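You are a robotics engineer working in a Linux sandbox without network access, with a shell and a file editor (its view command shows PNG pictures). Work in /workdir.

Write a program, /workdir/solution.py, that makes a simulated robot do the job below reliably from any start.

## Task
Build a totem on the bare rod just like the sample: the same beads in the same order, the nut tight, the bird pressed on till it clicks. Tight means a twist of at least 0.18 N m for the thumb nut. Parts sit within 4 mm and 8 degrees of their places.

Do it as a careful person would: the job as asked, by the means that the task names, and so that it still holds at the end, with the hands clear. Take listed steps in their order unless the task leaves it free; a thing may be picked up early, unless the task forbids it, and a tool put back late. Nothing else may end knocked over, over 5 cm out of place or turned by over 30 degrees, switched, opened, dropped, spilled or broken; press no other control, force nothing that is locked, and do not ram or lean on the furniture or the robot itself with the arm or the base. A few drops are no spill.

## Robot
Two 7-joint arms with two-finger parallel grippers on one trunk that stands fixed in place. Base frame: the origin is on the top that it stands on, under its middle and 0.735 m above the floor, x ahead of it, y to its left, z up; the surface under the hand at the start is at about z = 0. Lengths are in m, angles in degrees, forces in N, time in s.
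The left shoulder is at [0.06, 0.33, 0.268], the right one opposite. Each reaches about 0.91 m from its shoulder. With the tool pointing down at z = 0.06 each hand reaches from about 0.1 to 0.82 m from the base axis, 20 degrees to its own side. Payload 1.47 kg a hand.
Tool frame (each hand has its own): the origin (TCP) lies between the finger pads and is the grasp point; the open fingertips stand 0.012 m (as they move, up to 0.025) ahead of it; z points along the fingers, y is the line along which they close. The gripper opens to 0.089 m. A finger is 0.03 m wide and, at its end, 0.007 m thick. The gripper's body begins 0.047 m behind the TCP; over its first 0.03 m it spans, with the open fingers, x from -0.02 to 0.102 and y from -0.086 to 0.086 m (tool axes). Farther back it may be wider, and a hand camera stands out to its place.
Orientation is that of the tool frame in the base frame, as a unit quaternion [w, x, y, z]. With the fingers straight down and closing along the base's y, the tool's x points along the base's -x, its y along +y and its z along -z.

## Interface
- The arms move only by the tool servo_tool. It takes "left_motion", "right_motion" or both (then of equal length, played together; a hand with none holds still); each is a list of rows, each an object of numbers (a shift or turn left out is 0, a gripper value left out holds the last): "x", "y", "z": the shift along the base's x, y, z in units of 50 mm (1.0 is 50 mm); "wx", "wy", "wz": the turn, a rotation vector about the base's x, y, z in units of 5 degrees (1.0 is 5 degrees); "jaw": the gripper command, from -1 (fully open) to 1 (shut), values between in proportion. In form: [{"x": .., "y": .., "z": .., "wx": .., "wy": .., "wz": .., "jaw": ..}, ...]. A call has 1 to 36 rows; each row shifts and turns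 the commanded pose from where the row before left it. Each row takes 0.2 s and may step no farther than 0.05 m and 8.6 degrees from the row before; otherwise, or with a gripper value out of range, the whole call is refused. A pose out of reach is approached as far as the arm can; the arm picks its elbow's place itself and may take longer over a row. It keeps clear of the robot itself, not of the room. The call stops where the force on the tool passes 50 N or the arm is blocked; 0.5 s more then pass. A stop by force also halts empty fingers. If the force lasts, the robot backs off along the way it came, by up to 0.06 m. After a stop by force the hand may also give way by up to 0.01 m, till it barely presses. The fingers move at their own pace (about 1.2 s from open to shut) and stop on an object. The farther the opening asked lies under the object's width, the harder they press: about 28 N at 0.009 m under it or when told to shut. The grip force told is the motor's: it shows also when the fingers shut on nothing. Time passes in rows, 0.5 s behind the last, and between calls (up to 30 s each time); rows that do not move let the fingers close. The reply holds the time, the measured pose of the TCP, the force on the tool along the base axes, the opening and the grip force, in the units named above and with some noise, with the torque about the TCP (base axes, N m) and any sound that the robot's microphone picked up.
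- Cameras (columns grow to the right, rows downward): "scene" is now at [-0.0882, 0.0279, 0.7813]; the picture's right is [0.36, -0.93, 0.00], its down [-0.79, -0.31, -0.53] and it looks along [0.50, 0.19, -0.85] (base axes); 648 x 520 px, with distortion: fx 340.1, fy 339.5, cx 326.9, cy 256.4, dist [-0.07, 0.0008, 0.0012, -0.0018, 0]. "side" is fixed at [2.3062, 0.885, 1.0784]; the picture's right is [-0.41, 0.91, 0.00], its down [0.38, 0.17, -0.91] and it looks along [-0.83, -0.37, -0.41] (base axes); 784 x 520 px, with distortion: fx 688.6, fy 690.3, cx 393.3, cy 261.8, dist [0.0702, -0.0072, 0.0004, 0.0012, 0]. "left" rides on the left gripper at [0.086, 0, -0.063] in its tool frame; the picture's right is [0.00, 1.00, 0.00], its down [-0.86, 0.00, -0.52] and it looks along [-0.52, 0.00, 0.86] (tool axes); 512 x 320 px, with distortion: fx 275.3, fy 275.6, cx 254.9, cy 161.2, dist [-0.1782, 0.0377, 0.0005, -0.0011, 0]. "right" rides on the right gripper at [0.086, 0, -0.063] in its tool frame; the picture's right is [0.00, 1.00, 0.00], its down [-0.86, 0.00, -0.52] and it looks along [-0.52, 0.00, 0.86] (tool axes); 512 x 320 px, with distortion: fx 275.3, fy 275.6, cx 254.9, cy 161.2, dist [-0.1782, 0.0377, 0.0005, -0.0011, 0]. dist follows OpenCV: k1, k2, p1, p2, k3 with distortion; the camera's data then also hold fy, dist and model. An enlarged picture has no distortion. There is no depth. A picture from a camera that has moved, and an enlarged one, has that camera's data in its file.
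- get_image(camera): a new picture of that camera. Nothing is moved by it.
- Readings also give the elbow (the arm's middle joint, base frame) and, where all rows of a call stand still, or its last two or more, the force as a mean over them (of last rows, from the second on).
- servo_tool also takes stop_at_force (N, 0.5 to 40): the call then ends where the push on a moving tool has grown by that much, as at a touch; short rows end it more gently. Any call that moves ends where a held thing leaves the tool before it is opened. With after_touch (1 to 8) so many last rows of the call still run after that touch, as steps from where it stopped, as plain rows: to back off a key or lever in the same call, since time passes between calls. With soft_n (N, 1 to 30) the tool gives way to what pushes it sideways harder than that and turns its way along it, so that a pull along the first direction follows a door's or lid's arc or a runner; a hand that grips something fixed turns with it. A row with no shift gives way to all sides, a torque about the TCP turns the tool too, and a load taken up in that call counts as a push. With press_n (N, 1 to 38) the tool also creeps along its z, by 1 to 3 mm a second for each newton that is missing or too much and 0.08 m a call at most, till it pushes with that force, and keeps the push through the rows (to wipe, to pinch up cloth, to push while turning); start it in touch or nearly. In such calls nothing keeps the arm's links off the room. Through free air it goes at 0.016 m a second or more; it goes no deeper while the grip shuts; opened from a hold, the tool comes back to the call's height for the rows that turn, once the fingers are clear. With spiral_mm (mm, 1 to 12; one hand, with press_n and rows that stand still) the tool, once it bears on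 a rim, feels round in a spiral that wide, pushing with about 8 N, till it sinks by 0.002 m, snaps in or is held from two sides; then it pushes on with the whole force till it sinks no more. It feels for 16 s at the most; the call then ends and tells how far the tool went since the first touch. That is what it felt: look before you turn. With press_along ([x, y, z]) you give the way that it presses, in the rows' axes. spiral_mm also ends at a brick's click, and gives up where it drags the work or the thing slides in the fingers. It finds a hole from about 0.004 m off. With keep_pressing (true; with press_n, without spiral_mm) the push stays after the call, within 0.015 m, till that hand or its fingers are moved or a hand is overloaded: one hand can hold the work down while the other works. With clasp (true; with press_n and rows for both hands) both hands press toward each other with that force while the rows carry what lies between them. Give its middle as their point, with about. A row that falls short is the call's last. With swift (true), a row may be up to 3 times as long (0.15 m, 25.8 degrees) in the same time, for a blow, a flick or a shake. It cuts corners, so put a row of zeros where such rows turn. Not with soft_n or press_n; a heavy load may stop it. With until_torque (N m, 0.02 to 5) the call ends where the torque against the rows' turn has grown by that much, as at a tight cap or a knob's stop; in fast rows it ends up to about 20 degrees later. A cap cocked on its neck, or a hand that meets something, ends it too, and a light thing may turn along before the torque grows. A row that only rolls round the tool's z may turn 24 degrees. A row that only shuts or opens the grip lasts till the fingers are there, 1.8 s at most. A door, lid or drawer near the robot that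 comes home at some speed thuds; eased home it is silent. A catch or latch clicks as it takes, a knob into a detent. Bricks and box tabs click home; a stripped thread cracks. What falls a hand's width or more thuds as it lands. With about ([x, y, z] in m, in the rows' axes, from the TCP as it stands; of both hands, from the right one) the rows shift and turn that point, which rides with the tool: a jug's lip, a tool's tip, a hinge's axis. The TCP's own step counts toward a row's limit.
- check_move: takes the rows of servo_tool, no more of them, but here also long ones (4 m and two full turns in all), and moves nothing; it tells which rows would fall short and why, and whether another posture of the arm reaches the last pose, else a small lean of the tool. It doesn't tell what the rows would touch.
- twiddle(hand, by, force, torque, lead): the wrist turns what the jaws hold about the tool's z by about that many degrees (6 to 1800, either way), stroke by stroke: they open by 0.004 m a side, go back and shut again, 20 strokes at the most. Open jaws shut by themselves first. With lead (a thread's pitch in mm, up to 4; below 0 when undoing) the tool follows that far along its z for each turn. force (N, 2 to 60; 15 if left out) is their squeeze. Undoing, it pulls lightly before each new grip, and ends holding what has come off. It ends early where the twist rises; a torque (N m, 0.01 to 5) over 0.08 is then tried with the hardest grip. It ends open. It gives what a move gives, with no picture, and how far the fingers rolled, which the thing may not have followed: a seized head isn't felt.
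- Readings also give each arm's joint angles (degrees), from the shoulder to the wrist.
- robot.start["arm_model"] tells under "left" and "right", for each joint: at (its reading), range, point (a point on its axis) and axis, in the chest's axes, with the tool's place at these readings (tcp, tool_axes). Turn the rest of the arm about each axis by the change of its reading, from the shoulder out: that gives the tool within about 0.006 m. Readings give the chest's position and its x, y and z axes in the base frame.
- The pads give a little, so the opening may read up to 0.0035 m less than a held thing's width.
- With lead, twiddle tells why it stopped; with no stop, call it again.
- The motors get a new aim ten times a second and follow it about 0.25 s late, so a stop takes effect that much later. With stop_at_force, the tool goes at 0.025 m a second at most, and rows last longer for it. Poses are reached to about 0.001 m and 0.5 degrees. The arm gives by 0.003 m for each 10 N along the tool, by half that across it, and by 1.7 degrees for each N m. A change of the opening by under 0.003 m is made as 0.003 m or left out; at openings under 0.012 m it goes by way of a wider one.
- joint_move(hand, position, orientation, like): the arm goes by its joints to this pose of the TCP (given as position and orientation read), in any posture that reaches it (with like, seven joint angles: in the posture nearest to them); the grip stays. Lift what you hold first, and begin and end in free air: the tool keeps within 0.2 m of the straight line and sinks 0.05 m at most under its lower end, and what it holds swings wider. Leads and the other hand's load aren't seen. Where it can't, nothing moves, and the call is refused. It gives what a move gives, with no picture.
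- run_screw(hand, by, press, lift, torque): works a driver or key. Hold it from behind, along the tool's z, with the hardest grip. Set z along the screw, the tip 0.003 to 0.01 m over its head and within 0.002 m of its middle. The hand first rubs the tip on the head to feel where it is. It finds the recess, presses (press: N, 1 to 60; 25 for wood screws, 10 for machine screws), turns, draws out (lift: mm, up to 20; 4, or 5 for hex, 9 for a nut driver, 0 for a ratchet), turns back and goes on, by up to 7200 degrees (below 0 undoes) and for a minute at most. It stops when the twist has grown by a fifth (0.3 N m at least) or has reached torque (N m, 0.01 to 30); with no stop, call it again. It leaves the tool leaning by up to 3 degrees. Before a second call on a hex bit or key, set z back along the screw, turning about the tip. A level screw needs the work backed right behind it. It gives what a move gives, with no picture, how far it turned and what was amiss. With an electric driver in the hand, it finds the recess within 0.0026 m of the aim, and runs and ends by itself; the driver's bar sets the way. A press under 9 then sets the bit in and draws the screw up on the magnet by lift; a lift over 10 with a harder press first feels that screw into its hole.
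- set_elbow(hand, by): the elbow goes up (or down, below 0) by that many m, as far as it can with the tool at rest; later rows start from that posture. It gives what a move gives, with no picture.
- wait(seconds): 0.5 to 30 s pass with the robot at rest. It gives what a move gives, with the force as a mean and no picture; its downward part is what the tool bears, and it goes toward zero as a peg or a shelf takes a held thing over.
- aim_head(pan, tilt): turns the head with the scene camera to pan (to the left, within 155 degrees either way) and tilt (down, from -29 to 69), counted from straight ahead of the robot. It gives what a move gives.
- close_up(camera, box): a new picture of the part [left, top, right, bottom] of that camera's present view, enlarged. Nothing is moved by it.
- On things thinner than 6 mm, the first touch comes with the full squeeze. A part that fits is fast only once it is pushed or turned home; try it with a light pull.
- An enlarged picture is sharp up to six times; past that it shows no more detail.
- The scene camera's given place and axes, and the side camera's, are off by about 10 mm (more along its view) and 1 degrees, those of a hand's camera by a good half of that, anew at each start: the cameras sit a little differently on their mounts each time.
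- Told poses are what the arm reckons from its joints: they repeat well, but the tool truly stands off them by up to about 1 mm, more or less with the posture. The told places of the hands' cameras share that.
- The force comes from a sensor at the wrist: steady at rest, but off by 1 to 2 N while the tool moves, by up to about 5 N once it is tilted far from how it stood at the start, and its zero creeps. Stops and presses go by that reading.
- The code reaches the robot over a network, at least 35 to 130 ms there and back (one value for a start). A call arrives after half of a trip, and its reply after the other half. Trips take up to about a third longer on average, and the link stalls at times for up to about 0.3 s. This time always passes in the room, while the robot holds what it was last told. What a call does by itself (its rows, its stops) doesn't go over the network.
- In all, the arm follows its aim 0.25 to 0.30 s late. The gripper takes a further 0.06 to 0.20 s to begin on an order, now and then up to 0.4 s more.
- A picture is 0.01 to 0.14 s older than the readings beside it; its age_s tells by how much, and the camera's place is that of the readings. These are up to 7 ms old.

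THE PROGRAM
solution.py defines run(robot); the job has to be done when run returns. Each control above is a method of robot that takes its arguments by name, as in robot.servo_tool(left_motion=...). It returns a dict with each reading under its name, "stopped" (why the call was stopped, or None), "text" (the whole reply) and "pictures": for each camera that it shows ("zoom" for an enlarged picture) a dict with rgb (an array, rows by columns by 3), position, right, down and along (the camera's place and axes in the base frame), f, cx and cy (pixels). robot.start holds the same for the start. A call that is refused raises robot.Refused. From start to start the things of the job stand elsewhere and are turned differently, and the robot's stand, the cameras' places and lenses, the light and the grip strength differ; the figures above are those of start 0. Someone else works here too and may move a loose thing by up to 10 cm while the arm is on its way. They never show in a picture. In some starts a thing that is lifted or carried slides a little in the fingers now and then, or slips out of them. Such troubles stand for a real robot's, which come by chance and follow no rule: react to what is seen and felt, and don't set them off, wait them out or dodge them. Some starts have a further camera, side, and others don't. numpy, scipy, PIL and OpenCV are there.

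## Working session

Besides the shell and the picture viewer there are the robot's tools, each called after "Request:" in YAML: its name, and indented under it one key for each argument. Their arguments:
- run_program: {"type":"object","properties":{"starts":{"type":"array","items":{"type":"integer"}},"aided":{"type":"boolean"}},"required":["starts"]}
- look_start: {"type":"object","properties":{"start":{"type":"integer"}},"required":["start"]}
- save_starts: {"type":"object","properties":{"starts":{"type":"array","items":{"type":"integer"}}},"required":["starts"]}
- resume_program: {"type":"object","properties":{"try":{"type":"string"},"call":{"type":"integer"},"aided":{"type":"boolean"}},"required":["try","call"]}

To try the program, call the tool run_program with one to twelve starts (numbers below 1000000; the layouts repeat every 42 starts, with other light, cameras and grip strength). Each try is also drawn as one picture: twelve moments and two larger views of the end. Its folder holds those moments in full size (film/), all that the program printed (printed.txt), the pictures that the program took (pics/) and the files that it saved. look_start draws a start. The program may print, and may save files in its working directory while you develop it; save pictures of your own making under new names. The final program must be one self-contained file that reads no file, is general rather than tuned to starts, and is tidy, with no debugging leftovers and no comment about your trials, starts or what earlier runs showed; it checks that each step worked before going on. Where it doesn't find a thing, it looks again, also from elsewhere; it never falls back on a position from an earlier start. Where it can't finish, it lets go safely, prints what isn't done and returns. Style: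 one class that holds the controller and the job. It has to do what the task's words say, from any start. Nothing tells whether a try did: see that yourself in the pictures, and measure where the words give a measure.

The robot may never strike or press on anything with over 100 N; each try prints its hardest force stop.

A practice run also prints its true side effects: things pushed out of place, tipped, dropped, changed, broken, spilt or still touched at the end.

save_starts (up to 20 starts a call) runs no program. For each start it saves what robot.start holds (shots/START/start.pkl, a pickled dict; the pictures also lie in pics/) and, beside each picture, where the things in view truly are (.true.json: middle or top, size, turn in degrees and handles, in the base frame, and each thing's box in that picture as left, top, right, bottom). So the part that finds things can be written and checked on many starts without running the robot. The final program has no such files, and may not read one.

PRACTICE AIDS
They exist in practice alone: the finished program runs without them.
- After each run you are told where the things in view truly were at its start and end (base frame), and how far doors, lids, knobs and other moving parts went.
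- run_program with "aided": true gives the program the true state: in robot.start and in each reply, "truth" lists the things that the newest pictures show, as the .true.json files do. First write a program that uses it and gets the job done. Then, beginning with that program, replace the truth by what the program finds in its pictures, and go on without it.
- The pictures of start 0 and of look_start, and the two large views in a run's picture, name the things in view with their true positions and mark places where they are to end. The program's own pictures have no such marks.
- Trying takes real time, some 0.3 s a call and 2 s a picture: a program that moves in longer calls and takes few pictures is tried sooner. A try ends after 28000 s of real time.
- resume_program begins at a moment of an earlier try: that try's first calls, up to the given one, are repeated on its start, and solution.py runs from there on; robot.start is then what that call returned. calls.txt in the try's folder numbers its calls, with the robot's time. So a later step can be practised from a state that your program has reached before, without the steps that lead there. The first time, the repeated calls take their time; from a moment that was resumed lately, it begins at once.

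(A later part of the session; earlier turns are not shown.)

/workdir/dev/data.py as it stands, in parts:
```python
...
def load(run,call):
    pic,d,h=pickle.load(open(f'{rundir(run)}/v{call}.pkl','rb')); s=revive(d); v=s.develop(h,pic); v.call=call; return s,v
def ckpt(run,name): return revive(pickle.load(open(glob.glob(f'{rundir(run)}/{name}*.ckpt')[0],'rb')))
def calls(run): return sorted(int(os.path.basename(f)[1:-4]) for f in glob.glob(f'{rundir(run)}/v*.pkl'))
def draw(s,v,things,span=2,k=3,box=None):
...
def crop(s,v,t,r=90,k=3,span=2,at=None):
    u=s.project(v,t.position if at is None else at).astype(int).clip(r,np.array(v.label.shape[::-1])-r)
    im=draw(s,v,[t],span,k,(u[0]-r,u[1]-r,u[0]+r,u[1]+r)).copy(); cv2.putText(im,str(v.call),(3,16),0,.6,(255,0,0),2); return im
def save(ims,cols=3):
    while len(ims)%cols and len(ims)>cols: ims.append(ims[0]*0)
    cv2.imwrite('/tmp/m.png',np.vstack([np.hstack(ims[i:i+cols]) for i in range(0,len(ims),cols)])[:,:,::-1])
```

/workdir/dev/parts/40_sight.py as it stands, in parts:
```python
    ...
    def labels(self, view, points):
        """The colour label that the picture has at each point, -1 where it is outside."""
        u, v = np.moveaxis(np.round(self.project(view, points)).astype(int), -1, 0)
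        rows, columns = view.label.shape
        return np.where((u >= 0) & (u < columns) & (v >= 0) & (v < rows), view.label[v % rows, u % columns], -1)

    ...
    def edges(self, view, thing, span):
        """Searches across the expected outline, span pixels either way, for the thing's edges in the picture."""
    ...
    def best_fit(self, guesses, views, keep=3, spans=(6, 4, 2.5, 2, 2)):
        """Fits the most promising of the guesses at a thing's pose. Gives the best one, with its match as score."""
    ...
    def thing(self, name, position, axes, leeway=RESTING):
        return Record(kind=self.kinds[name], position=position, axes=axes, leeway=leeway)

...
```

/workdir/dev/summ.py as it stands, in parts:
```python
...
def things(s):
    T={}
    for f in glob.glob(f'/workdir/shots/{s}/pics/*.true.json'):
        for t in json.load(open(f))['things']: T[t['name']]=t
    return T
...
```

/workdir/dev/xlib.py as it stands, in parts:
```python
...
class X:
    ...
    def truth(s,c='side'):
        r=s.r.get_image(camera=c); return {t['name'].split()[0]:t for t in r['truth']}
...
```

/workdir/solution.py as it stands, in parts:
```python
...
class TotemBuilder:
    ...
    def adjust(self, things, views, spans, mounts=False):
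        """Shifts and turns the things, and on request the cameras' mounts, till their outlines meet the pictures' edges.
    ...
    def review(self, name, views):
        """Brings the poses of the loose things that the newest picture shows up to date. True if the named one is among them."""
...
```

```bash
cd /workdir/runs; head -16 031_start22/log.txt | cut -c1-220; echo;  head -16 031_start0/log.txt | cut -c1-220; echo; grep -v CKPT 031_start3/log.txt | cut -c1-220; echo; grep -A100 'CKPT nut' 031_start19/log.txt | cut -c1-260
```

```text
[25 38] survey samp 0.67/1 stan 0.74/1 diam 0.86/1 drum 0.85/1 ball 0.80/2 sauc 0.80/2 melo 0.78/3 berr 0.75/2 bell 0.74/3 barr 0.71/1 cone 0.70/1 bird 0.53/2 nut 0.46/1 MISSING set() [array([-0.4,  3.6,  0.4]), array([-
[28 48] read 28 ball saucer melon drum diamond bell berry
[30 50] read 30 ball saucer melon drum diamond bell berry
[30 50] ==== CKPT ball cpu 11
[35 60] approach ball left tilt -0 cpu 2
[39 65]   confirm ball 39 False 0.01 err [ 56.8 -47.7  -0. ] tilt 0
[42 70] approach ball left tilt -0 cpu 2
[43 70]   confirm ball 43 False 0.00 err [ 58.2 -51.2  -0. ] tilt 0
[43 70] TROUBLE it lies elsewhere now
[45 75] end cpu 16

[24 40] survey samp 0.61/2 stan 0.69/2 bell 0.62/2 nut 0.61/2 bird 0.61/538 ball 0.56/1 sauc 0.54/1 melo 0.54/2 barr 0.50/1 berr 0.49/1 diam 0.49/1 cone 0.46/1 drum 0.45/2 MISSING set() [array([  8.5, -10.2,  10.3]), arr
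[27 48] read 27 ball saucer melon drum diamond bell berry
[30 52] read 30 ball saucer melon drum diamond bell berry
[30 52] ==== CKPT ball cpu 10
[35 62] approach ball left tilt 0 cpu 2
[36 62]   confirm berry 36 False 0.05 err [ 1.6  4.3 -0.5] tilt 0
[36 62] TROUBLE it lies elsewhere now
[38 66] approach ball left tilt -0 cpu 1
[39 66]   confirm barrel 39 False 0.13 err [-1.9 -3.2  0. ] tilt 0
[39 66]   confirm ball 39 True 0.52 err [ -5.6 -12.3   0. ] tilt 0
[42 70]   confirm ball 42 False 0.21 err [ -8.7 -21.6   0. ] tilt 0
[45 74] approach ball left tilt -0 cpu 2
[49 78]   confirm ball 49 True 0.46 err [ -6.5 -18.7  -0. ] tilt 0
[52 83] approach ball left tilt -0 cpu 2
[56 86]   confirm ball 56 False 0.19 err [ -8.4 -21.6  -0. ] tilt 0
[59 92] approach ball left tilt 0 cpu 2

[25 40] survey samp 0.68/2 stan 0.52/1 melo 0.75/2 sauc 0.74/1 nut 0.73/1 ball 0.68/1 bell 0.67/3 berr 0.67/3 cone 0.66/1 drum 0.66/1 barr 0.64/1 diam 0.63/1 bird 0.59/2 MISSING set() [array([-2.5, -0.8, -5.7]), array([-
[28 50] read 28 ball saucer melon drum diamond bell berry
[30 51] read 30 ball saucer melon drum diamond bell berry
[33 58] approach ball left tilt 0 cpu 2
[34 58]   confirm bird 34 True 0.54 err [ 2.   0.5 -0.1] tilt 84
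[41 64]   load 41 0.92 slide 0.5 turn 1.3 o 0.0477 27.5 err [1.8 0.3 1.3] tilt 0
[46 72]   load 46 0.88 slide -0.0 turn 1.4 o 0.0477 27.9 err [ 1.4 -1.6  1.2] tilt 0
[46 72]   tip 44 0.75 [-0.1 -0.8  0.2] lean 0 err [0.9 0.1 0.1] REL(tool) [-0.   1.8  1. ]
[51 81]   swivel 54 [-0.07  0.07  0.02]
[52 82]   swivel 4 [0.01 0.01 0.04]
[53 90]   let go, above seat 5 lean 50 F [ 0.2 -0.7 -0.6]
[56 92]   on_rod ball 56 True 0.69 [ 0.2 -0.7  1. ]
[59 98] approach saucer left tilt 0 cpu 2
[67 105]   load 67 0.84 slide 0.9 turn 0.4 o 0.0547 26.7 err [ 1.4 -0.7  1.2] tilt 0
[72 111]   load 72 0.83 slide 0.8 turn 0.9 o 0.0547 27.6 err [1.2 0.9 0.9] tilt 0
[72 111]   tip 70 0.65 [0.  0.6 0.5] lean 0 err [1.  1.5 0.4] REL(tool) [-0.6 -0.1  0.5]
[77 119]   swivel 54 [-0.04 -0.02  0.08]
[78 120]   swivel 4 [0.04 0.02 0.04]
[79 122]    servo l [0.5041, 0.2081, 0.2743] F [1.4, -0.8, 0.1] T [0.04, 0.05, 0.06] o 0.0552 27.8 stopped in row 1 (left hand): FORCE 
[80 128]    servo l [0.5043, 0.208, 0.1372] F [1.5, -1.1, -1.0] T [0.05, 0.03, 0.04] o 0.0552 27.3 stopped in row 6 (left hand): FORCE 
[81 130]   let go, above seat 6 lean 50 F [ 2.4 -2.   0.5]
[84 132]   on_rod saucer 84 True 0.80 [ 0.2 -0.3  1.2]
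[88 139] approach melon left tilt 0 cpu 2
[89 139]   confirm bird 89 True 0.52 err [-2.  -1.6 -0.1] tilt 84
[96 146]   load 96 0.81 slide 0.3 turn 0.3 o 0.0456 27.6 err [0.5 1.7 0.1] tilt 0
[100 151]   load 100 0.72 slide -0.5 turn 1.5 o 0.0456 27.5 err [-3.  -1.3 -0.4] tilt 0
[100 151]   tip 98 0.91 [-1.4  0.6  0.9] lean -0 err [-0.4  1.5  0.9] REL(tool) [ 3.2  2.  -1.3]
[103 156]    servo l [0.5004, 0.2169, 0.3143] F [-0.7, -0.3, -0.1] T [-0.05, 0.06, 0.0] o 0.0456 27.0 stopped in row 11 (left hand): FORCE 
[104 166]    servo l [0.4995, 0.2165, 0.2536] F [0.2, -0.1, -0.3] T [-0.02, 0.04, 0.01] o 0.0456 27.3  ['the left tool went since the first touch: [-0.0011, -0.0004, -0.0604]']
[106 170]   swivel 79 [-0.18 -0.23  0.2 ]
[107 171]   swivel 4 [ 0.09 -0.08  0.2 ]
[108 172]   swivel 2 [ 0.09 -0.03  0.21]
[109 173]    servo l [0.4982, 0.208, 0.2496] F [0.5, -0.6, -1.3] T [0.11, 0.02, 0.16] o 0.0456 27.0 stopped in row 1 (left hand): FORCE 
[110 175]    servo l [0.4979, 0.2082, 0.2357] F [0.3, -0.6, -1.1] T [0.08, 0.02, 0.16] o 0.0456 26.6 stopped in row 1 (left hand): FORCE 
[111 180]   let go, above seat 5 lean -75 F [ 0.6 -0.5 -0.6]
[114 182]   on_rod melon 114 True 0.66 [-0.6  0.7  0.3]
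[117 187] approach drum left tilt -0 cpu 1
[118 187]   confirm bird 118 False 0.36 err [ 1.2 -4.9 -0.1] tilt 84
[125 194]   load 125 0.47 slide 0.6 turn 0.2 o 0.0408 27.1 err [-0.5  1.4  0.9] tilt 0
[131 200]   load 131 0.50 slide 0.8 turn 0.4 o 0.0408 27.0 err [-1.   1.2  1.2] tilt 0
[131 200]   tip 129 0.94 [-1.2 -0.5  0.1] lean 0 err [-0.2  0.4  0.1] REL(tool) [-1.   0.3  1.1]
[135 208]   let go, above seat 80 lean 0 F [ 0.3  0.  -0.8]
[138 211]   on_rod drum 138 True 0.64 [-1.  -1.5  0.9]
[141 217] approach diamond left tilt -0 cpu 2
[149 225]   load 149 0.93 slide 0.1 turn 1.7 o 0.0515 27.1 err [-0.1  1.2  0.8] tilt 0
[154 231]   load 154 0.89 slide 0.3 turn 1.5 o 0.0515 27.2 err [-1.3  0.6  0.9] tilt 0
[154 231]   tip 152 0.84 [-1.1  0.1  0.6] lean -0 err [-0.1  1.   0.5] REL(tool) [-0.2  1.2  0.4]
[157 235]    servo l [0.5001, 0.2166, 0.3114] F [-0.2, 0.2, -0.7] T [-0.03, 0.01, 0.01] o 0.0515 27.0 stopped in row 10 (left hand): FORCE 
[158 248]    servo l [0.4978, 0.2171, 0.2417] F [1.6, 0.0, 0.7] T [0.05, 0.06, 0.02] o 0.0515 27.7 stopped in row 2 (left hand): it sank and bears again, or is held from two sides; the commanded pose is now the measured 
[159 250]   let go, above seat 79 lean -0 F [ 0.9  0.2 -1. ]
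[160 251]    servo l [0.498, 0.2169, 0.2737] F [0.4, -0.2, 0.0] T [0.01, 0.06, 0.01] o 0.0653 0.1  ['heard: thud']
[162 252]   on_rod diamond 162 True 0.81 [-1.2 -1.   0.5]
[165 257] approach bell left tilt -0 cpu 1
[173 264]   load 173 0.69 slide 0.1 turn 0.6 o 0.0515 27.8 err [-1.3  2.1  3.3] tilt 0
[178 269]   load 178 0.81 slide -0.2 turn 1.1 o 0.0515 27.2 err [-0.2  2.9  2.7] tilt 0
[178 269]   tip 176 0.84 [-1.7  0.2  0.7] lean -0 err [-0.7  1.1  0.7] REL(tool) [-1.7 -0.8  2.1]
[181 273]    servo l [0.4993, 0.2163, 0.3127] F [-0.1, 0.7, 0.0] T [0.02, 0.05, 0.01] o 0.0515 27.5 stopped in row 7 (left hand): FORCE 
[182 284]    servo l [0.4978, 0.219, 0.2479] F [0.2, 0.1, -0.8] T [-0.03, 0.03, 0.02] o 0.0515 27.6  ['the left tool went since the first touch: [-0.0011, 0.0024, -0.0647]']
[183 285]   let go, above seat 50 lean 1 F [ 0.2  0.  -0.9]
[186 288]   on_rod bell 186 True 0.73 [-2.4  0.1  0.6]
[189 293] approach berry left tilt 0 cpu 1
[197 300]   load 197 0.91 slide 0.4 turn 0.5 o 0.0355 28.4 err [-0.7  1.8  0.7] tilt 0
[201 303]   load 201 0.89 slide 0.4 turn 0.7 o 0.0355 28.0 err [-0.2  1.4  0.6] tilt 0
[201 303]   tip 199 0.74 [-2.  -0.2 -0.3] lean 0 err [-1.1  0.7 -0.3] REL(tool) [-1.  -0.4  0.9]
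[205 311]   let go, above seat 5 lean 0 F [ 0.7  0.  -0.2]
[208 314]   on_rod berry 208 True 0.53 [-1.6 -0.3  1.6]
[213 321] approach nut left tilt -0 cpu 1
[221 327]   load 221 0.90 slide -0.1 turn 1.5 o 0.0275 27.9 err [-1.   0.6  0.3] tilt 0
[227 334]   load 227 0.98 slide 1.0 turn 0.9 o 0.0275 27.8 err [ 1.2  1.9 -0.5] tilt 0
[227 334]   tip 225 0.67 [ 1.  -0.8  2.4] lean -0 err [2.  0.1 2.4] REL(tool) [ 2.   0.2 -2.9]
[230 339]    servo l [0.4997, 0.2172, 0.3152] F [0.1, 0.1, 0.3] T [-0.03, 0.04, 0.02] o 0.0275 28.3 stopped in row 11 (left hand): FORCE 
[231 346]    servo l [0.4986, 0.2183, 0.2946] F [-0.3, 0.1, 0.2] T [-0.06, 0.07, 0.01] o 0.0275 27.8 stopped in row 2 (left hand): it sank and bears again, or is held from two sides; the commanded pose is now the measure
[232 347]    servo l [0.4986, 0.2183, 0.2946] F [0.2, -0.1, 0.1] T [-0.01, 0.07, 0.02] o 0.0275 27.8 stopped in row 3 (left hand): FORCE 
[232 347]   let go, above seat 7 lean -0 F [ 0.2 -0.1  0.1]
[235 350]   on_rod nut 235 True 0.40 [-0.3  2.1  9.2]
[239 420]    twidd l [0.4989, 0.217, 0.2888] F [0.2, -0.1, 0.0] T [-0.01, 0.04, 0.01] o 0.0416 0.0  ['fingers rolled: 1057.0', 'strokes: 7']
[240 482]    twidd l [0.4986, 0.2169, 0.2856] F [0.6, -0.1, -0.2] T [0.0, 0.1, 0.01] o 0.0416 0.1  ['fingers rolled: 890.0', 'strokes: 6']
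[241 518]    twidd l [0.4988, 0.2172, 0.2838] F [0.3, 0.0, -0.2] T [-0.02, 0.05, 0.01] o 0.0416 0.1 the twist at the wrist rose to the torque asked for ['fingers rolled: 221.0', 'strokes: 4', 'stopped: the twist at the w
[246 526] approach bird left tilt 0 cpu 1
[250 530]   confirm bird 250 True 0.54 err [-1.5  0.3 -0.1] tilt 84
[254 533]   load 254 0.70 slide -0.1 turn 1.2 o 0.0616 26.8 err [-1.3  0.4 -0.4] tilt 83
[259 539]   load 259 0.62 slide -0.1 turn 1.9 o 0.0616 27.7 err [1.7 0.6 1.8] tilt 2
[259 539]   tip 257 0.79 [ 0.4 -0.3 -0.6] lean 83 err [ 1.4  0.6 -0.6] REL(tool) [2.5 0.3 0.3]
[262 543]    servo l [0.4994, 0.2095, 0.3255] F [2.2, -0.7, -0.5] T [0.13, -0.03, 0.21] o 0.0616 27.1 stopped in row 7 (left hand): FORCE 
[263 546]    servo l [0.4997, 0.2094, 0.3192] F [1.3, -0.6, 0.7] T [0.11, -0.01, 0.26] o 0.0616 27.6 stopped in row 2 (left hand): it sank and bears again, or is held from two sides; the commanded pose is now the measure
[268 549]   load 268 0.63 slide -0.5 turn 1.0 o 0.0616 27.7 err [ 1.5 -0.1  2.1] tilt 1
[268 549]   tip 266 0.78 [ 0.5 -0.3  1. ] lean 83 err [1.5 0.6 1. ] REL(tool) [1.  0.1 0.8]
[271 554]    servo l [0.4998, 0.2098, 0.3193] F [1.2, -0.7, 0.6] T [0.11, -0.01, 0.22] o 0.0616 27.8 stopped in row 14 (left hand): FORCE 
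[272 556]    servo l [0.4997, 0.2095, 0.3192] F [1.3, -0.9, 0.9] T [0.09, -0.01, 0.23] o 0.0616 27.5 stopped in row 3 (left hand): FORCE 
[273 558]   let go, above seat 4 lean 83 F [-0.4 -1.1 15.5]
[276 561]   on_rod bird 276 True 0.65 [ 0.2 -1.1  3.5]
[279 567] end cpu 42

[214 319] ==== CKPT nut cpu 32
[217 324] approach nut left tilt -0 cpu 1
[225 331]   load 225 0.91 slide 0.2 turn 1.4 o 0.0296 27.9 err [-2.   0.2 -0.4] tilt 0
[225 331] ==== CKPT thread cpu 34
[230 335]   load 230 0.90 slide 0.5 turn 1.0 o 0.0296 28.4 err [-1.8 -1.  -0.1] tilt 0
[230 335]   tip 228 0.83 [-1.6  1.8 -0.4] lean 0 err [-1.1 -1.  -0.3] REL(tool) [0.5 0.5 0.2]
[234 343]    servo l [0.4408, 0.1923, 0.2953] F [-0.5, -0.6, 0.4] T [0.0, -0.01, -0.01] o 0.0296 28.2 stopped in row 8 (left hand): FORCE 
[234 343]   let go, above seat 7 lean -0 F [-0.5 -0.6  0.4]
[237 345]   on_rod nut 237 True 0.42 [-1.8  2.   7.7]
[237 345] ==== CKPT tighten cpu 35
[241 416]    twidd l [0.4424, 0.1939, 0.2899] F [0.0, -0.3, 0.7] T [0.04, 0.01, 0.0] o 0.0445 0.0  ['fingers rolled: 1120.0', 'strokes: 7']
[242 479]    twidd l [0.4429, 0.1941, 0.2858] F [0.3, -0.3, 0.5] T [0.03, 0.04, 0.0] o 0.0445 0.0  ['fingers rolled: 900.0', 'strokes: 6']
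[243 505]    twidd l [0.4427, 0.1939, 0.285] F [0.0, -0.1, 0.5] T [0.0, -0.02, 0.01] o 0.0437 0.1 the twist at the wrist rose to the torque asked for ['fingers rolled: 139.0', 'strokes: 3', 'stopped: the twist at the wrist rose to the torque asked for']
[245 507] ==== CKPT bird cpu 35
[248 513] approach bird left tilt 0 cpu 0
[252 516]   confirm bird 252 True 0.47 err [-1.4  0.5 -0.1] tilt 84
[256 520]   load 256 0.66 slide -0.4 turn 0.6 o 0.0619 27.7 err [-0.9  0.2  1.5] tilt 84
[256 520] ==== CKPT thread cpu 36
[262 527]   load 262 0.55 slide 1.6 turn 0.6 o 0.0616 27.0 err [-1.  -0.9 -0.1] tilt 2
[262 527]   tip 260 0.76 [-0.   1.5  0.8] lean 84 err [ 0.4 -1.3  0.8] REL(tool) [-0.8 -1.4 -0.7]
[266 534]    servo l [0.4468, 0.1855, 0.3183] F [0.6, 0.2, 0.6] T [0.03, 0.0, 0.11] o 0.0616 26.5 stopped in row 2 (left hand): FORCE 
[267 537]   let go, above seat 2 lean 83 F [ 0.3 -0.9 16.5]
[270 541]   on_rod bird 270 True 0.61 [ 0.  -1.4  2.8]
[274 547] end cpu 38
```

View /workdir/runs/031_start3/film.png

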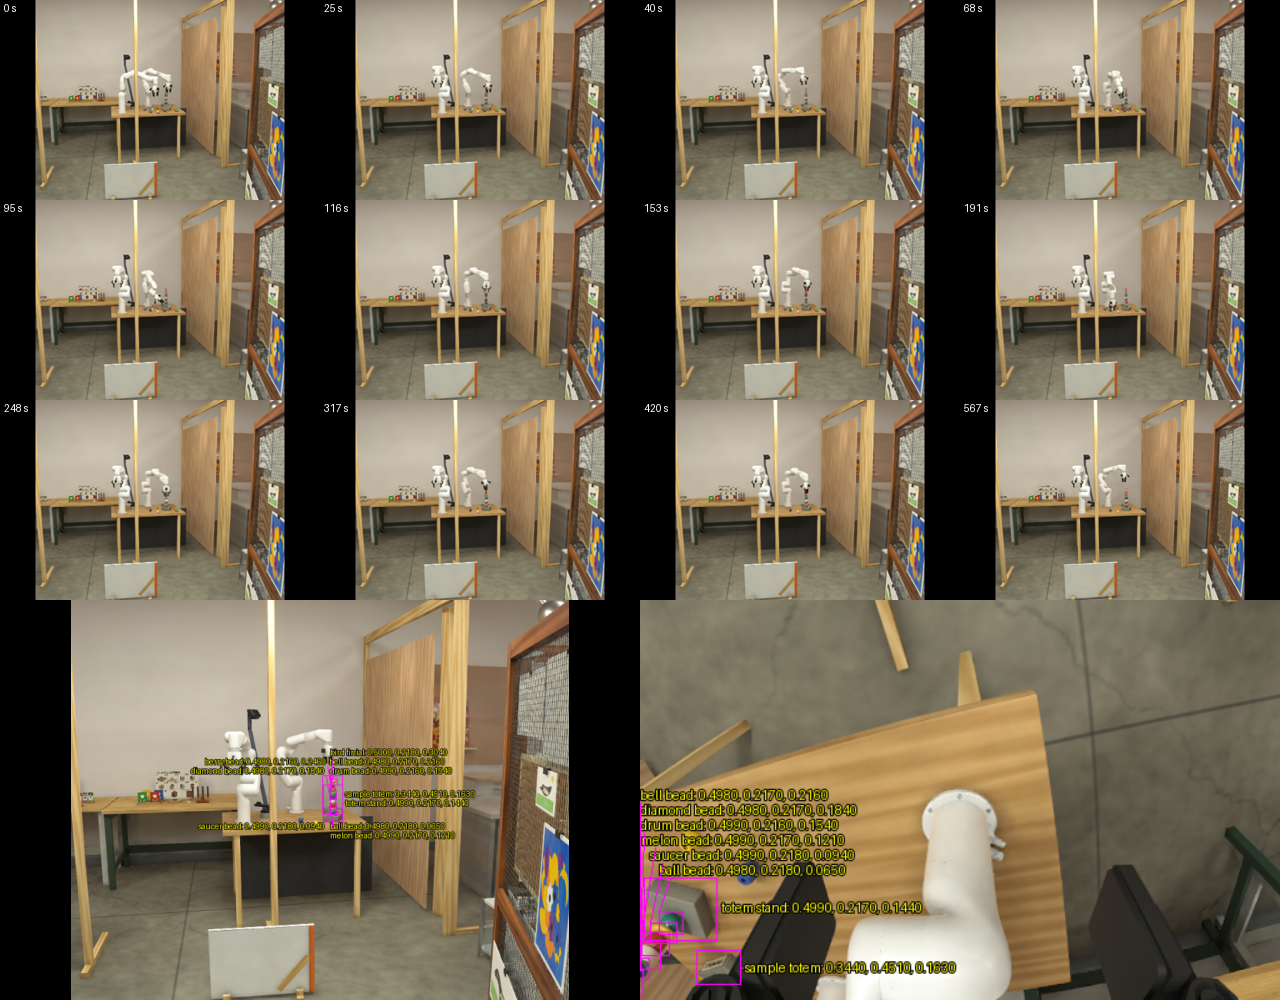

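```bash
cd /workdir/runs; for d in 031_*; do echo $d $(stat -c %y $d/solution.py $d/v5.pkl $d/log.txt $d/film.png 2>/dev/null| cut -c12-19); done; cd ../dev; cat > t.py <<'E'
from data import *
REF=pickle.load(open('mounts.pkl','rb')); print(REF[0])
run='031_start0'; C=calls(run)[:6]; V=[load(run,c)[1] for c in C]; s=load(run,C[-1])[0]; print(C,[v.hand for v in V])
for n,t in s.things.items(): print(n,t.position,t.score,s.truth[n]['centre'])
s.adjust(list(s.things.values()),V,(12,10,8,6,4,3),mounts=True); print(s.mounts)
save([cv2.resize(draw(s,v,s.things.values(),k=2),None,fx=.43,fy=.43,interpolation=cv2.INTER_AREA) for v in V],3)
s=ckpt('031_start22','30_ball'); s2,v=load('031_start22',43); s2.review('ball',[v]); t=s2.things['ball']; print(t.position,t.axes[:,2],t.score,t.leeway)
E
python3 t.py
```

```text
031_start0 13:06:02 13:06:15 13:09:12 00:00:00
031_start19 13:05:57 13:06:08 13:20:31 00:00:00
031_start22 13:05:59 13:06:09 13:07:34 00:00:00
031_start3 13:05:59 13:06:10 13:22:21 00:00:00
{'left': array([ 0.0054,  0.0055,  0.0111, -0.0125,  0.0038, -0.0074]), 'right': array([-0.0016, -0.0029, -0.0135,  0.0013,  0.0024,  0.0071])}
[5, 9, 17, 19, 21, 24] ['right', 'right', 'left', 'left', 'left', 'left']
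sample [0.1111 0.2003 0.0001] 0.6136256558240769 [0.105, 0.196, 0.163]
stand [0.3401 0.163  0.0001] 0.6874858799456679 [0.339, 0.158, 0.144]
{'left': array([ 0.0003, -0.0164,  0.0105, -0.0581,  0.0126, -0.0079]), 'right': array([-0.0103,  0.0008, -0.0166,  0.0056,  0.0086,  0.0059])}
[0.4873 0.1601 0.0236] [-0.0497  0.9614  0.2705] 0.8696836302318127 [0.02  0.02  0.002 0.3   0.3   0.3  ]
```

View /tmp/m.png

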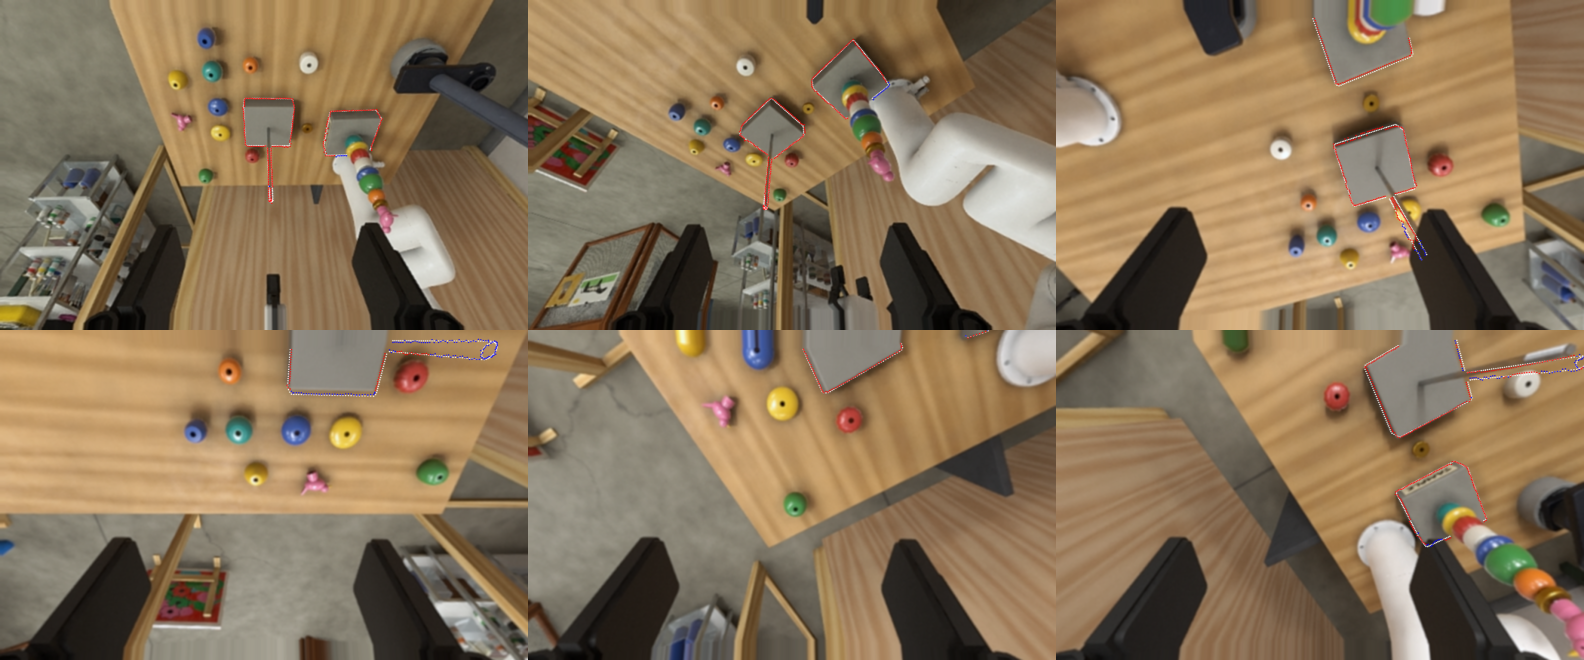

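```bash
cd /workdir/dev; cat > t.py <<'E'
from data import *
s,v=load('031_start22',43); s.review('ball',[v]); t=s.things['ball']
u=s.best_fit([s.thing('ball',t.position*[1,1,0]+[0,0,.02],np.eye(3))],[v]); print(u.score,u.position)
ims=[crop(s,v,t,k=2),crop(s,v,u,k=2)]
run='031_start22'; C=calls(run)[:6]; V=[load(run,c)[1] for c in C]; s=ckpt(run,'30_ball')
for n in('nut','bird','drum'):
  t=s.things[n]
  for v in V:
    e=s.edges(v,t,2.4)
    if e is None: continue
    met=e.weight/(1+(e.offset/1.2)**4); inner=.7*e.points+.3*t.position
    print(n,v.call,'outline %.2f w %.2f hole %.2f col %.2f'%(met[~e.rim].mean(),e.weight.mean(),met[e.rim].mean() if e.rim.any() else -1,np.mean(s.labels(v,inner[~e.rim])==list(s.COLOURS).index(t.kind.colour))))
    if n!='drum' and len(ims)<12: ims.append(crop(s,v,t,r=20,k=9))
save(ims,4)
E
python3 t.py
```

```text
0.8306632630133604 [0.4872 0.1629 0.02  ]
nut 5 outline 0.83 w 1.00 hole 0.95 col 1.00
nut 9 outline 0.84 w 0.99 hole 0.39 col 1.00
nut 17 outline 0.51 w 0.71 hole 0.92 col 0.00
nut 25 outline 0.68 w 1.00 hole 0.96 col 1.00
bird 5 outline 0.65 w 0.94 hole -1.00 col 0.89
bird 9 outline 0.55 w 0.96 hole -1.00 col 0.72
bird 17 outline 0.35 w 0.86 hole -1.00 col 0.64
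bird 20 outline 0.62 w 0.99 hole -1.00 col 0.95
bird 22 outline 0.80 w 0.99 hole -1.00 col 0.98
drum 5 outline 0.75 w 0.97 hole 0.77 col 1.00
drum 9 outline 0.79 w 0.97 hole 0.92 col 0.96
drum 17 outline 0.97 w 0.99 hole 0.97 col 0.83
drum 20 outline 0.93 w 1.00 hole 0.93 col 1.00
drum 22 outline 0.93 w 1.00 hole 0.96 col 1.00
drum 25 outline 0.93 w 1.00 hole 1.00 col 1.00
```

View /tmp/m.png

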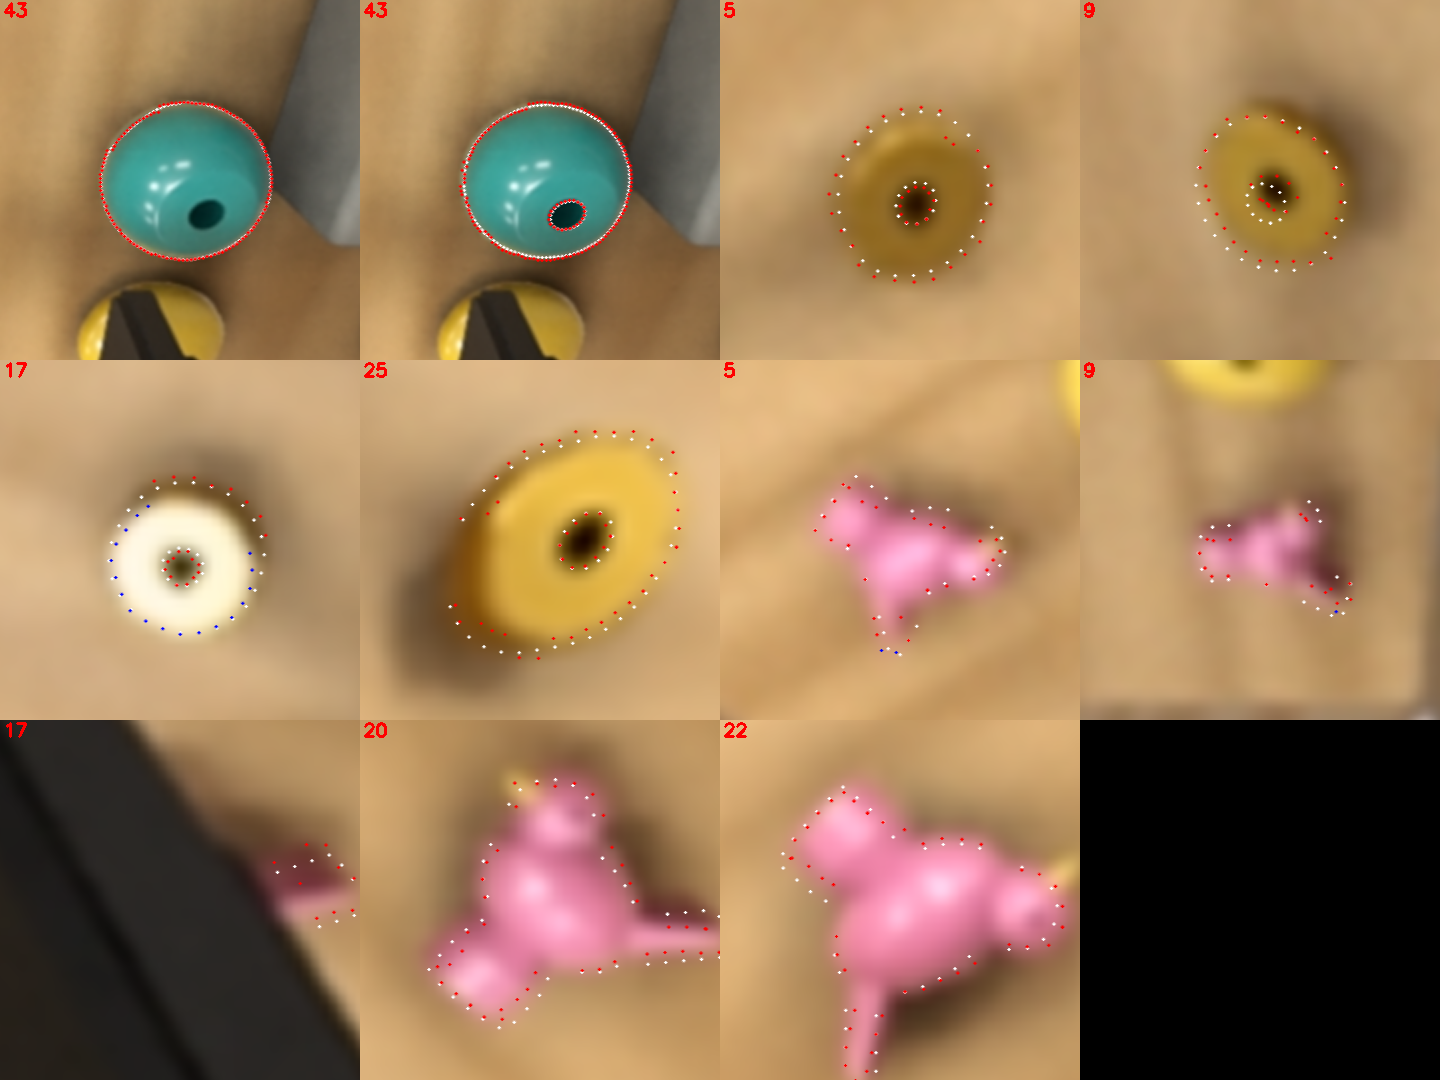

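```bash
cd /workdir/dev; ls; wc -l parts/*; cat parts/10_head.py parts/15_kinds.py parts/20_link.py
```

```text
aid.py
data.py
dbg.py
e.py
kin.py
lay.py
mk.sh
mont.py
mounts.pkl
old
parts
r_all.py
r_sw.py
reach.py
shape
sub.py
summ.py
t.py
xlib.py
   42 parts/10_head.py
   31 parts/15_kinds.py
   74 parts/20_link.py
  292 parts/30_kin.py
   40 parts/35_shapes.py
  354 parts/40_sight.py
  387 parts/50_job.py
    4 parts/90_run.py
 1224 total
"""Builds a bead totem like the sample: reads the sample, threads the beads, screws the nut tight, clicks the bird on."""
from types import SimpleNamespace as Record

import cv2
import numpy as np
from scipy.spatial.transform import Rotation


class TotemBuilder:
    """Controller and job. Lengths are in metres, joint angles in radians, directions of the tool in degrees."""

    HANDS = ("left", "right")
    UP = np.array([0.0, 0.0, 1.0])
    FULL_OPENING = 0.0888
    JOINT_EFFORT = np.array([1, 1, 1, 1, 0.7, 0.7, 0.3])
    CAMERA_PLACE, CAMERA_PITCH = np.array([0.086, 0.0, -0.063]), 31.2

    # The right arm's links with all joints at zero, from its shoulder: link, both ends, radius. The left one mirrors it.
    LINKS = (
        (0, (0, 0, -0.22), (0, 0, 0), 0.056), (0, (0, 0, 0), (0, 0.03, 0), 0.054),
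        (1, (0, 0.074, 0), (0, 0.074, 0.125), 0.052), (1, (0, 0.07, 0.125), (0, 0, 0.13), 0.054),
        (1, (0, 0, 0.07), (0, 0, 0.21), 0.05),
        (2, (0, 0, 0.21), (0.0525, 0, 0.293), 0.054), (2, (0.0525, -0.04, 0.293), (0.0525, 0.005, 0.293), 0.054),
        (3, (0.0525, -0.078, 0.293), (-0.025, -0.07, 0.365), 0.052), (3, (-0.025, -0.06, 0.365), (-0.025, 0, 0.375), 0.05),
        (3, (-0.025, 0, 0.375), (-0.025, 0, 0.5), 0.047),
        (4, (-0.025, 0, 0.5), (-0.025, -0.05, 0.58), 0.04), (4, (-0.025, -0.05, 0.58), (-0.025, -0.05, 0.636), 0.042),
        (5, (-0.025, -0.02, 0.636), (-0.025, 0.02, 0.636), 0.045), (5, (-0.025, 0.02, 0.636), (-0.101, 0, 0.636), 0.046),
        (5, (-0.101, 0, 0.625), (-0.101, 0, 0.71), 0.044),
    )
    # Balls (x, y, z, radius) in the tool frame that cover the gripper's body and its camera.
    PALM = (
        (0, 0.03, -0.075, 0.03), (0, -0.03, -0.075, 0.03), (0, 0, -0.075, 0.03), (0, 0.02, -0.11, 0.036),
        (0, -0.02, -0.11, 0.036), (0, 0, -0.15, 0.046), (-0.042, 0, -0.1, 0.027), (0.088, 0, -0.078, 0.022),
        (0.058, 0, -0.108, 0.014),
    )
    MARGINS = np.array([0.006, 0.006, 0.012, 0.012, 0.012, 0.012, 0.008, 0.003])
    # The head's mast: foot, top and radius.
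    MAST = (((0, 0, 0), (0.02, 0, 0.1), 0.06), ((0.04, 0, 0.1), (-0.09, 0.02, 0.62), 0.04),
            ((-0.09, 0.02, 0.62), (-0.09, 0.02, 0.8), 0.06))

    BASE_SIDE, BASE_TOP, ROD_TOP, TOTEM_TOP = 0.128, 0.045, 0.288, 0.328
    NUT_TRAVEL, BIRD_FOOT = 0.007, 0.278

    # Turned things: colour and outline as (radius, height) in mm from the foot up.
    TURNED = {
        "ball": ("teal", ((12.3, 0), (16.6, 3), (19.7, 7), (22.1, 11.5), (23.3, 16), (23.7, 20))),
        "saucer": ("yellow", ((13, 0), (19.5, 1.6), (25.5, 4), (27.7, 7.5), (27.8, 9))),
        "melon": ("red", ((14.1, 0), (19.5, 4), (21.9, 10), (22.6, 18))),
        "drum": ("grey", ((16.8, 0), (19.2, 0.8), (20.2, 3), (20.3, 15))),
        "diamond": ("blue", ((13.3, 0), (23.2, 10), (25.3, 13), (25.4, 15))),
        "berry": ("orange", ((11.8, 0), (14.2, 3), (16.8, 7.5), (17.7, 13.5))),
        "barrel": ("blue", ((12.9, 0), (17.4, 12), (18.2, 23))),
        "bell": ("green", ((23.3, 0), (25, 1.5), (25.4, 7), (24.1, 16), (21.6, 24), (17.3, 31), (12.5, 34))),
        "cone": ("yellow", ((20, 0), (23.4, 2), (23.8, 6), (11.4, 31))),
        "nut": ("yellow", ((8.6, 0), (8.6, 4.2), (13.3, 4.2), (14.9, 5.5), (15, 12.8), (13.9, 14))),
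    }
    FASTENERS = ("nut", "bird")
    ONE_WAY_UP = ("bell", "cone", "nut", "bird")
    # Each colour is a stretch in the plane of log(red / green) and log(blue / green).
    COLOURS = {
        "wood": ((0.18, -0.3), (0.33, -0.55)), "grey": ((0, 0), (0.06, -0.12)), "teal": ((-0.25, -0.1), (-1.3, -0.1)),
        "green": ((-0.25, -0.4), (-0.8, -0.75)), "blue": ((-0.1, 0.25), (-0.7, 0.8)), "pink": ((0.3, 0.12), (0.7, 0.25)),
        "red": ((0.6, -0.12), (1.4, -0.35)), "orange": ((0.52, -0.62), (0.8, -1.3)), "yellow": ((0.12, -0.65), (0.35, -1.7)),
    }
    WOOD, GREY = 0, 1
    WOOD_TINT = np.exp([0.215, 0, -0.36])
    GOOD_MATCH = 0.45
    # How far a fit may move a thing: along x, y, z and about x, y, z.
    RESTING = np.array([0.02, 0.02, 0.0001, 0.001, 0.001, 0.3])
    LEANING = np.array([0.02, 0.02, 0.002, 0.3, 0.3, 0.3])
    THREADED = np.array([0.002, 0.002, 0.003, 0.02, 0.02, 0.3])
    UPRIGHT_ROD = np.array([0.004, 0.004, 0.003, 0.015, 0.015, 0.001])
    SLIDING = np.array([0.0003, 0.0003, 0.01, 0.05, 0.05, 0.05])

    def __init__(self, robot):
        self.robot = robot
        self.state = robot.start
        self.arms = {hand: self.load_arm(hand) for hand in self.HANDS}
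        self.dice = np.random.default_rng(0)
        self.kinds = self.catalogue()
        self.mounts = {hand: np.zeros(6) for hand in self.HANDS}
        self.balance = {}
        self.things = {}
        self.held = dict.fromkeys(self.HANDS)
        self.table = [arm.point[0] for arm in self.arms.values()]
        self.astray = np.array([0.4, 0.2, 0.0])
        self.taken_at = None
        self.threaded = []
        self.crowned = False

    # ------------------------------------------------------------------ readings and moves

    @staticmethod
    def require(condition, trouble):
        if not condition:
            raise RuntimeError(trouble)

    def pose(self, hand):
        w, x, y, z = self.state[hand + "_orientation"]
        return np.array(self.state[hand + "_position"]), Rotation.from_quat([x, y, z, w]).as_matrix()

    def joints(self, hand):
        return np.radians(self.state[hand + "_joint angles"])

    def opening(self, hand):
        return self.state[hand + "_opening"]

    def force(self, hand):
        return np.array(self.state[hand + "_wrist_force"])

    def torque(self, hand):
        return np.array(self.state[hand + "_ft_torque"])

    def command(self, control, **arguments):
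        """Runs one of the robot's controls and keeps its readings."""
        self.state = getattr(self.robot, control)(**arguments)
        return self.state

    def servo(self, hand, rows, **options):
        return self.command("servo_tool", **{hand + "_motion": rows}, **options)

    def shift(self, hand, by, spin=(0, 0, 0), step=0.03, **options):
        """Moves the tool straight by a shift and a rotation vector. False if the move was stopped."""
        by, spin = np.asarray(by, float), np.degrees(spin)
        count = int(max(np.linalg.norm(by) / step, np.linalg.norm(spin) / 8)) + 1
        row = dict(zip(("x", "y", "z", "wx", "wy", "wz"), map(float, np.r_[by / 0.05, spin / 5] / count)))
        return not any(self.servo(hand, [row] * min(36, count - done), **options)["stopped"]
                       for done in range(0, count, 36))

    def move(self, hand, p, R=None, **options):
        """Moves the tool straight to a pose. False if the move was stopped."""
        at, axes = self.pose(hand)
        return self.shift(hand, p - at, self.spin(axes, axes if R is None else R), **options)

    def grip(self, hand, opening):
        self.servo(hand, [{"jaw": float(np.clip(1 - 2 * opening / self.FULL_OPENING, -1, 1))}])

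    def travel(self, hand, way):
        """Passes through the postures, in legs short enough that the joints move evenly."""
        for goal in way:
            start = self.joints(hand)
            legs = int((np.abs(goal - start) / [0.6, 0.6, 0.6, 0.6, 0.8, 0.8, 2.0]).max()) + 1
            q = np.linspace(start, goal, legs + 1)[1:]
            for posture, p, R in zip(q, *self.forward(hand, q)[:2]):
                reply = self.command("joint_move", hand=hand, position=p.tolist(), like=np.degrees(posture).tolist(),
                                     orientation=np.roll(Rotation.from_matrix(R).as_quat(), 1).tolist())
                self.require(not reply["stopped"], reply["stopped"])
```

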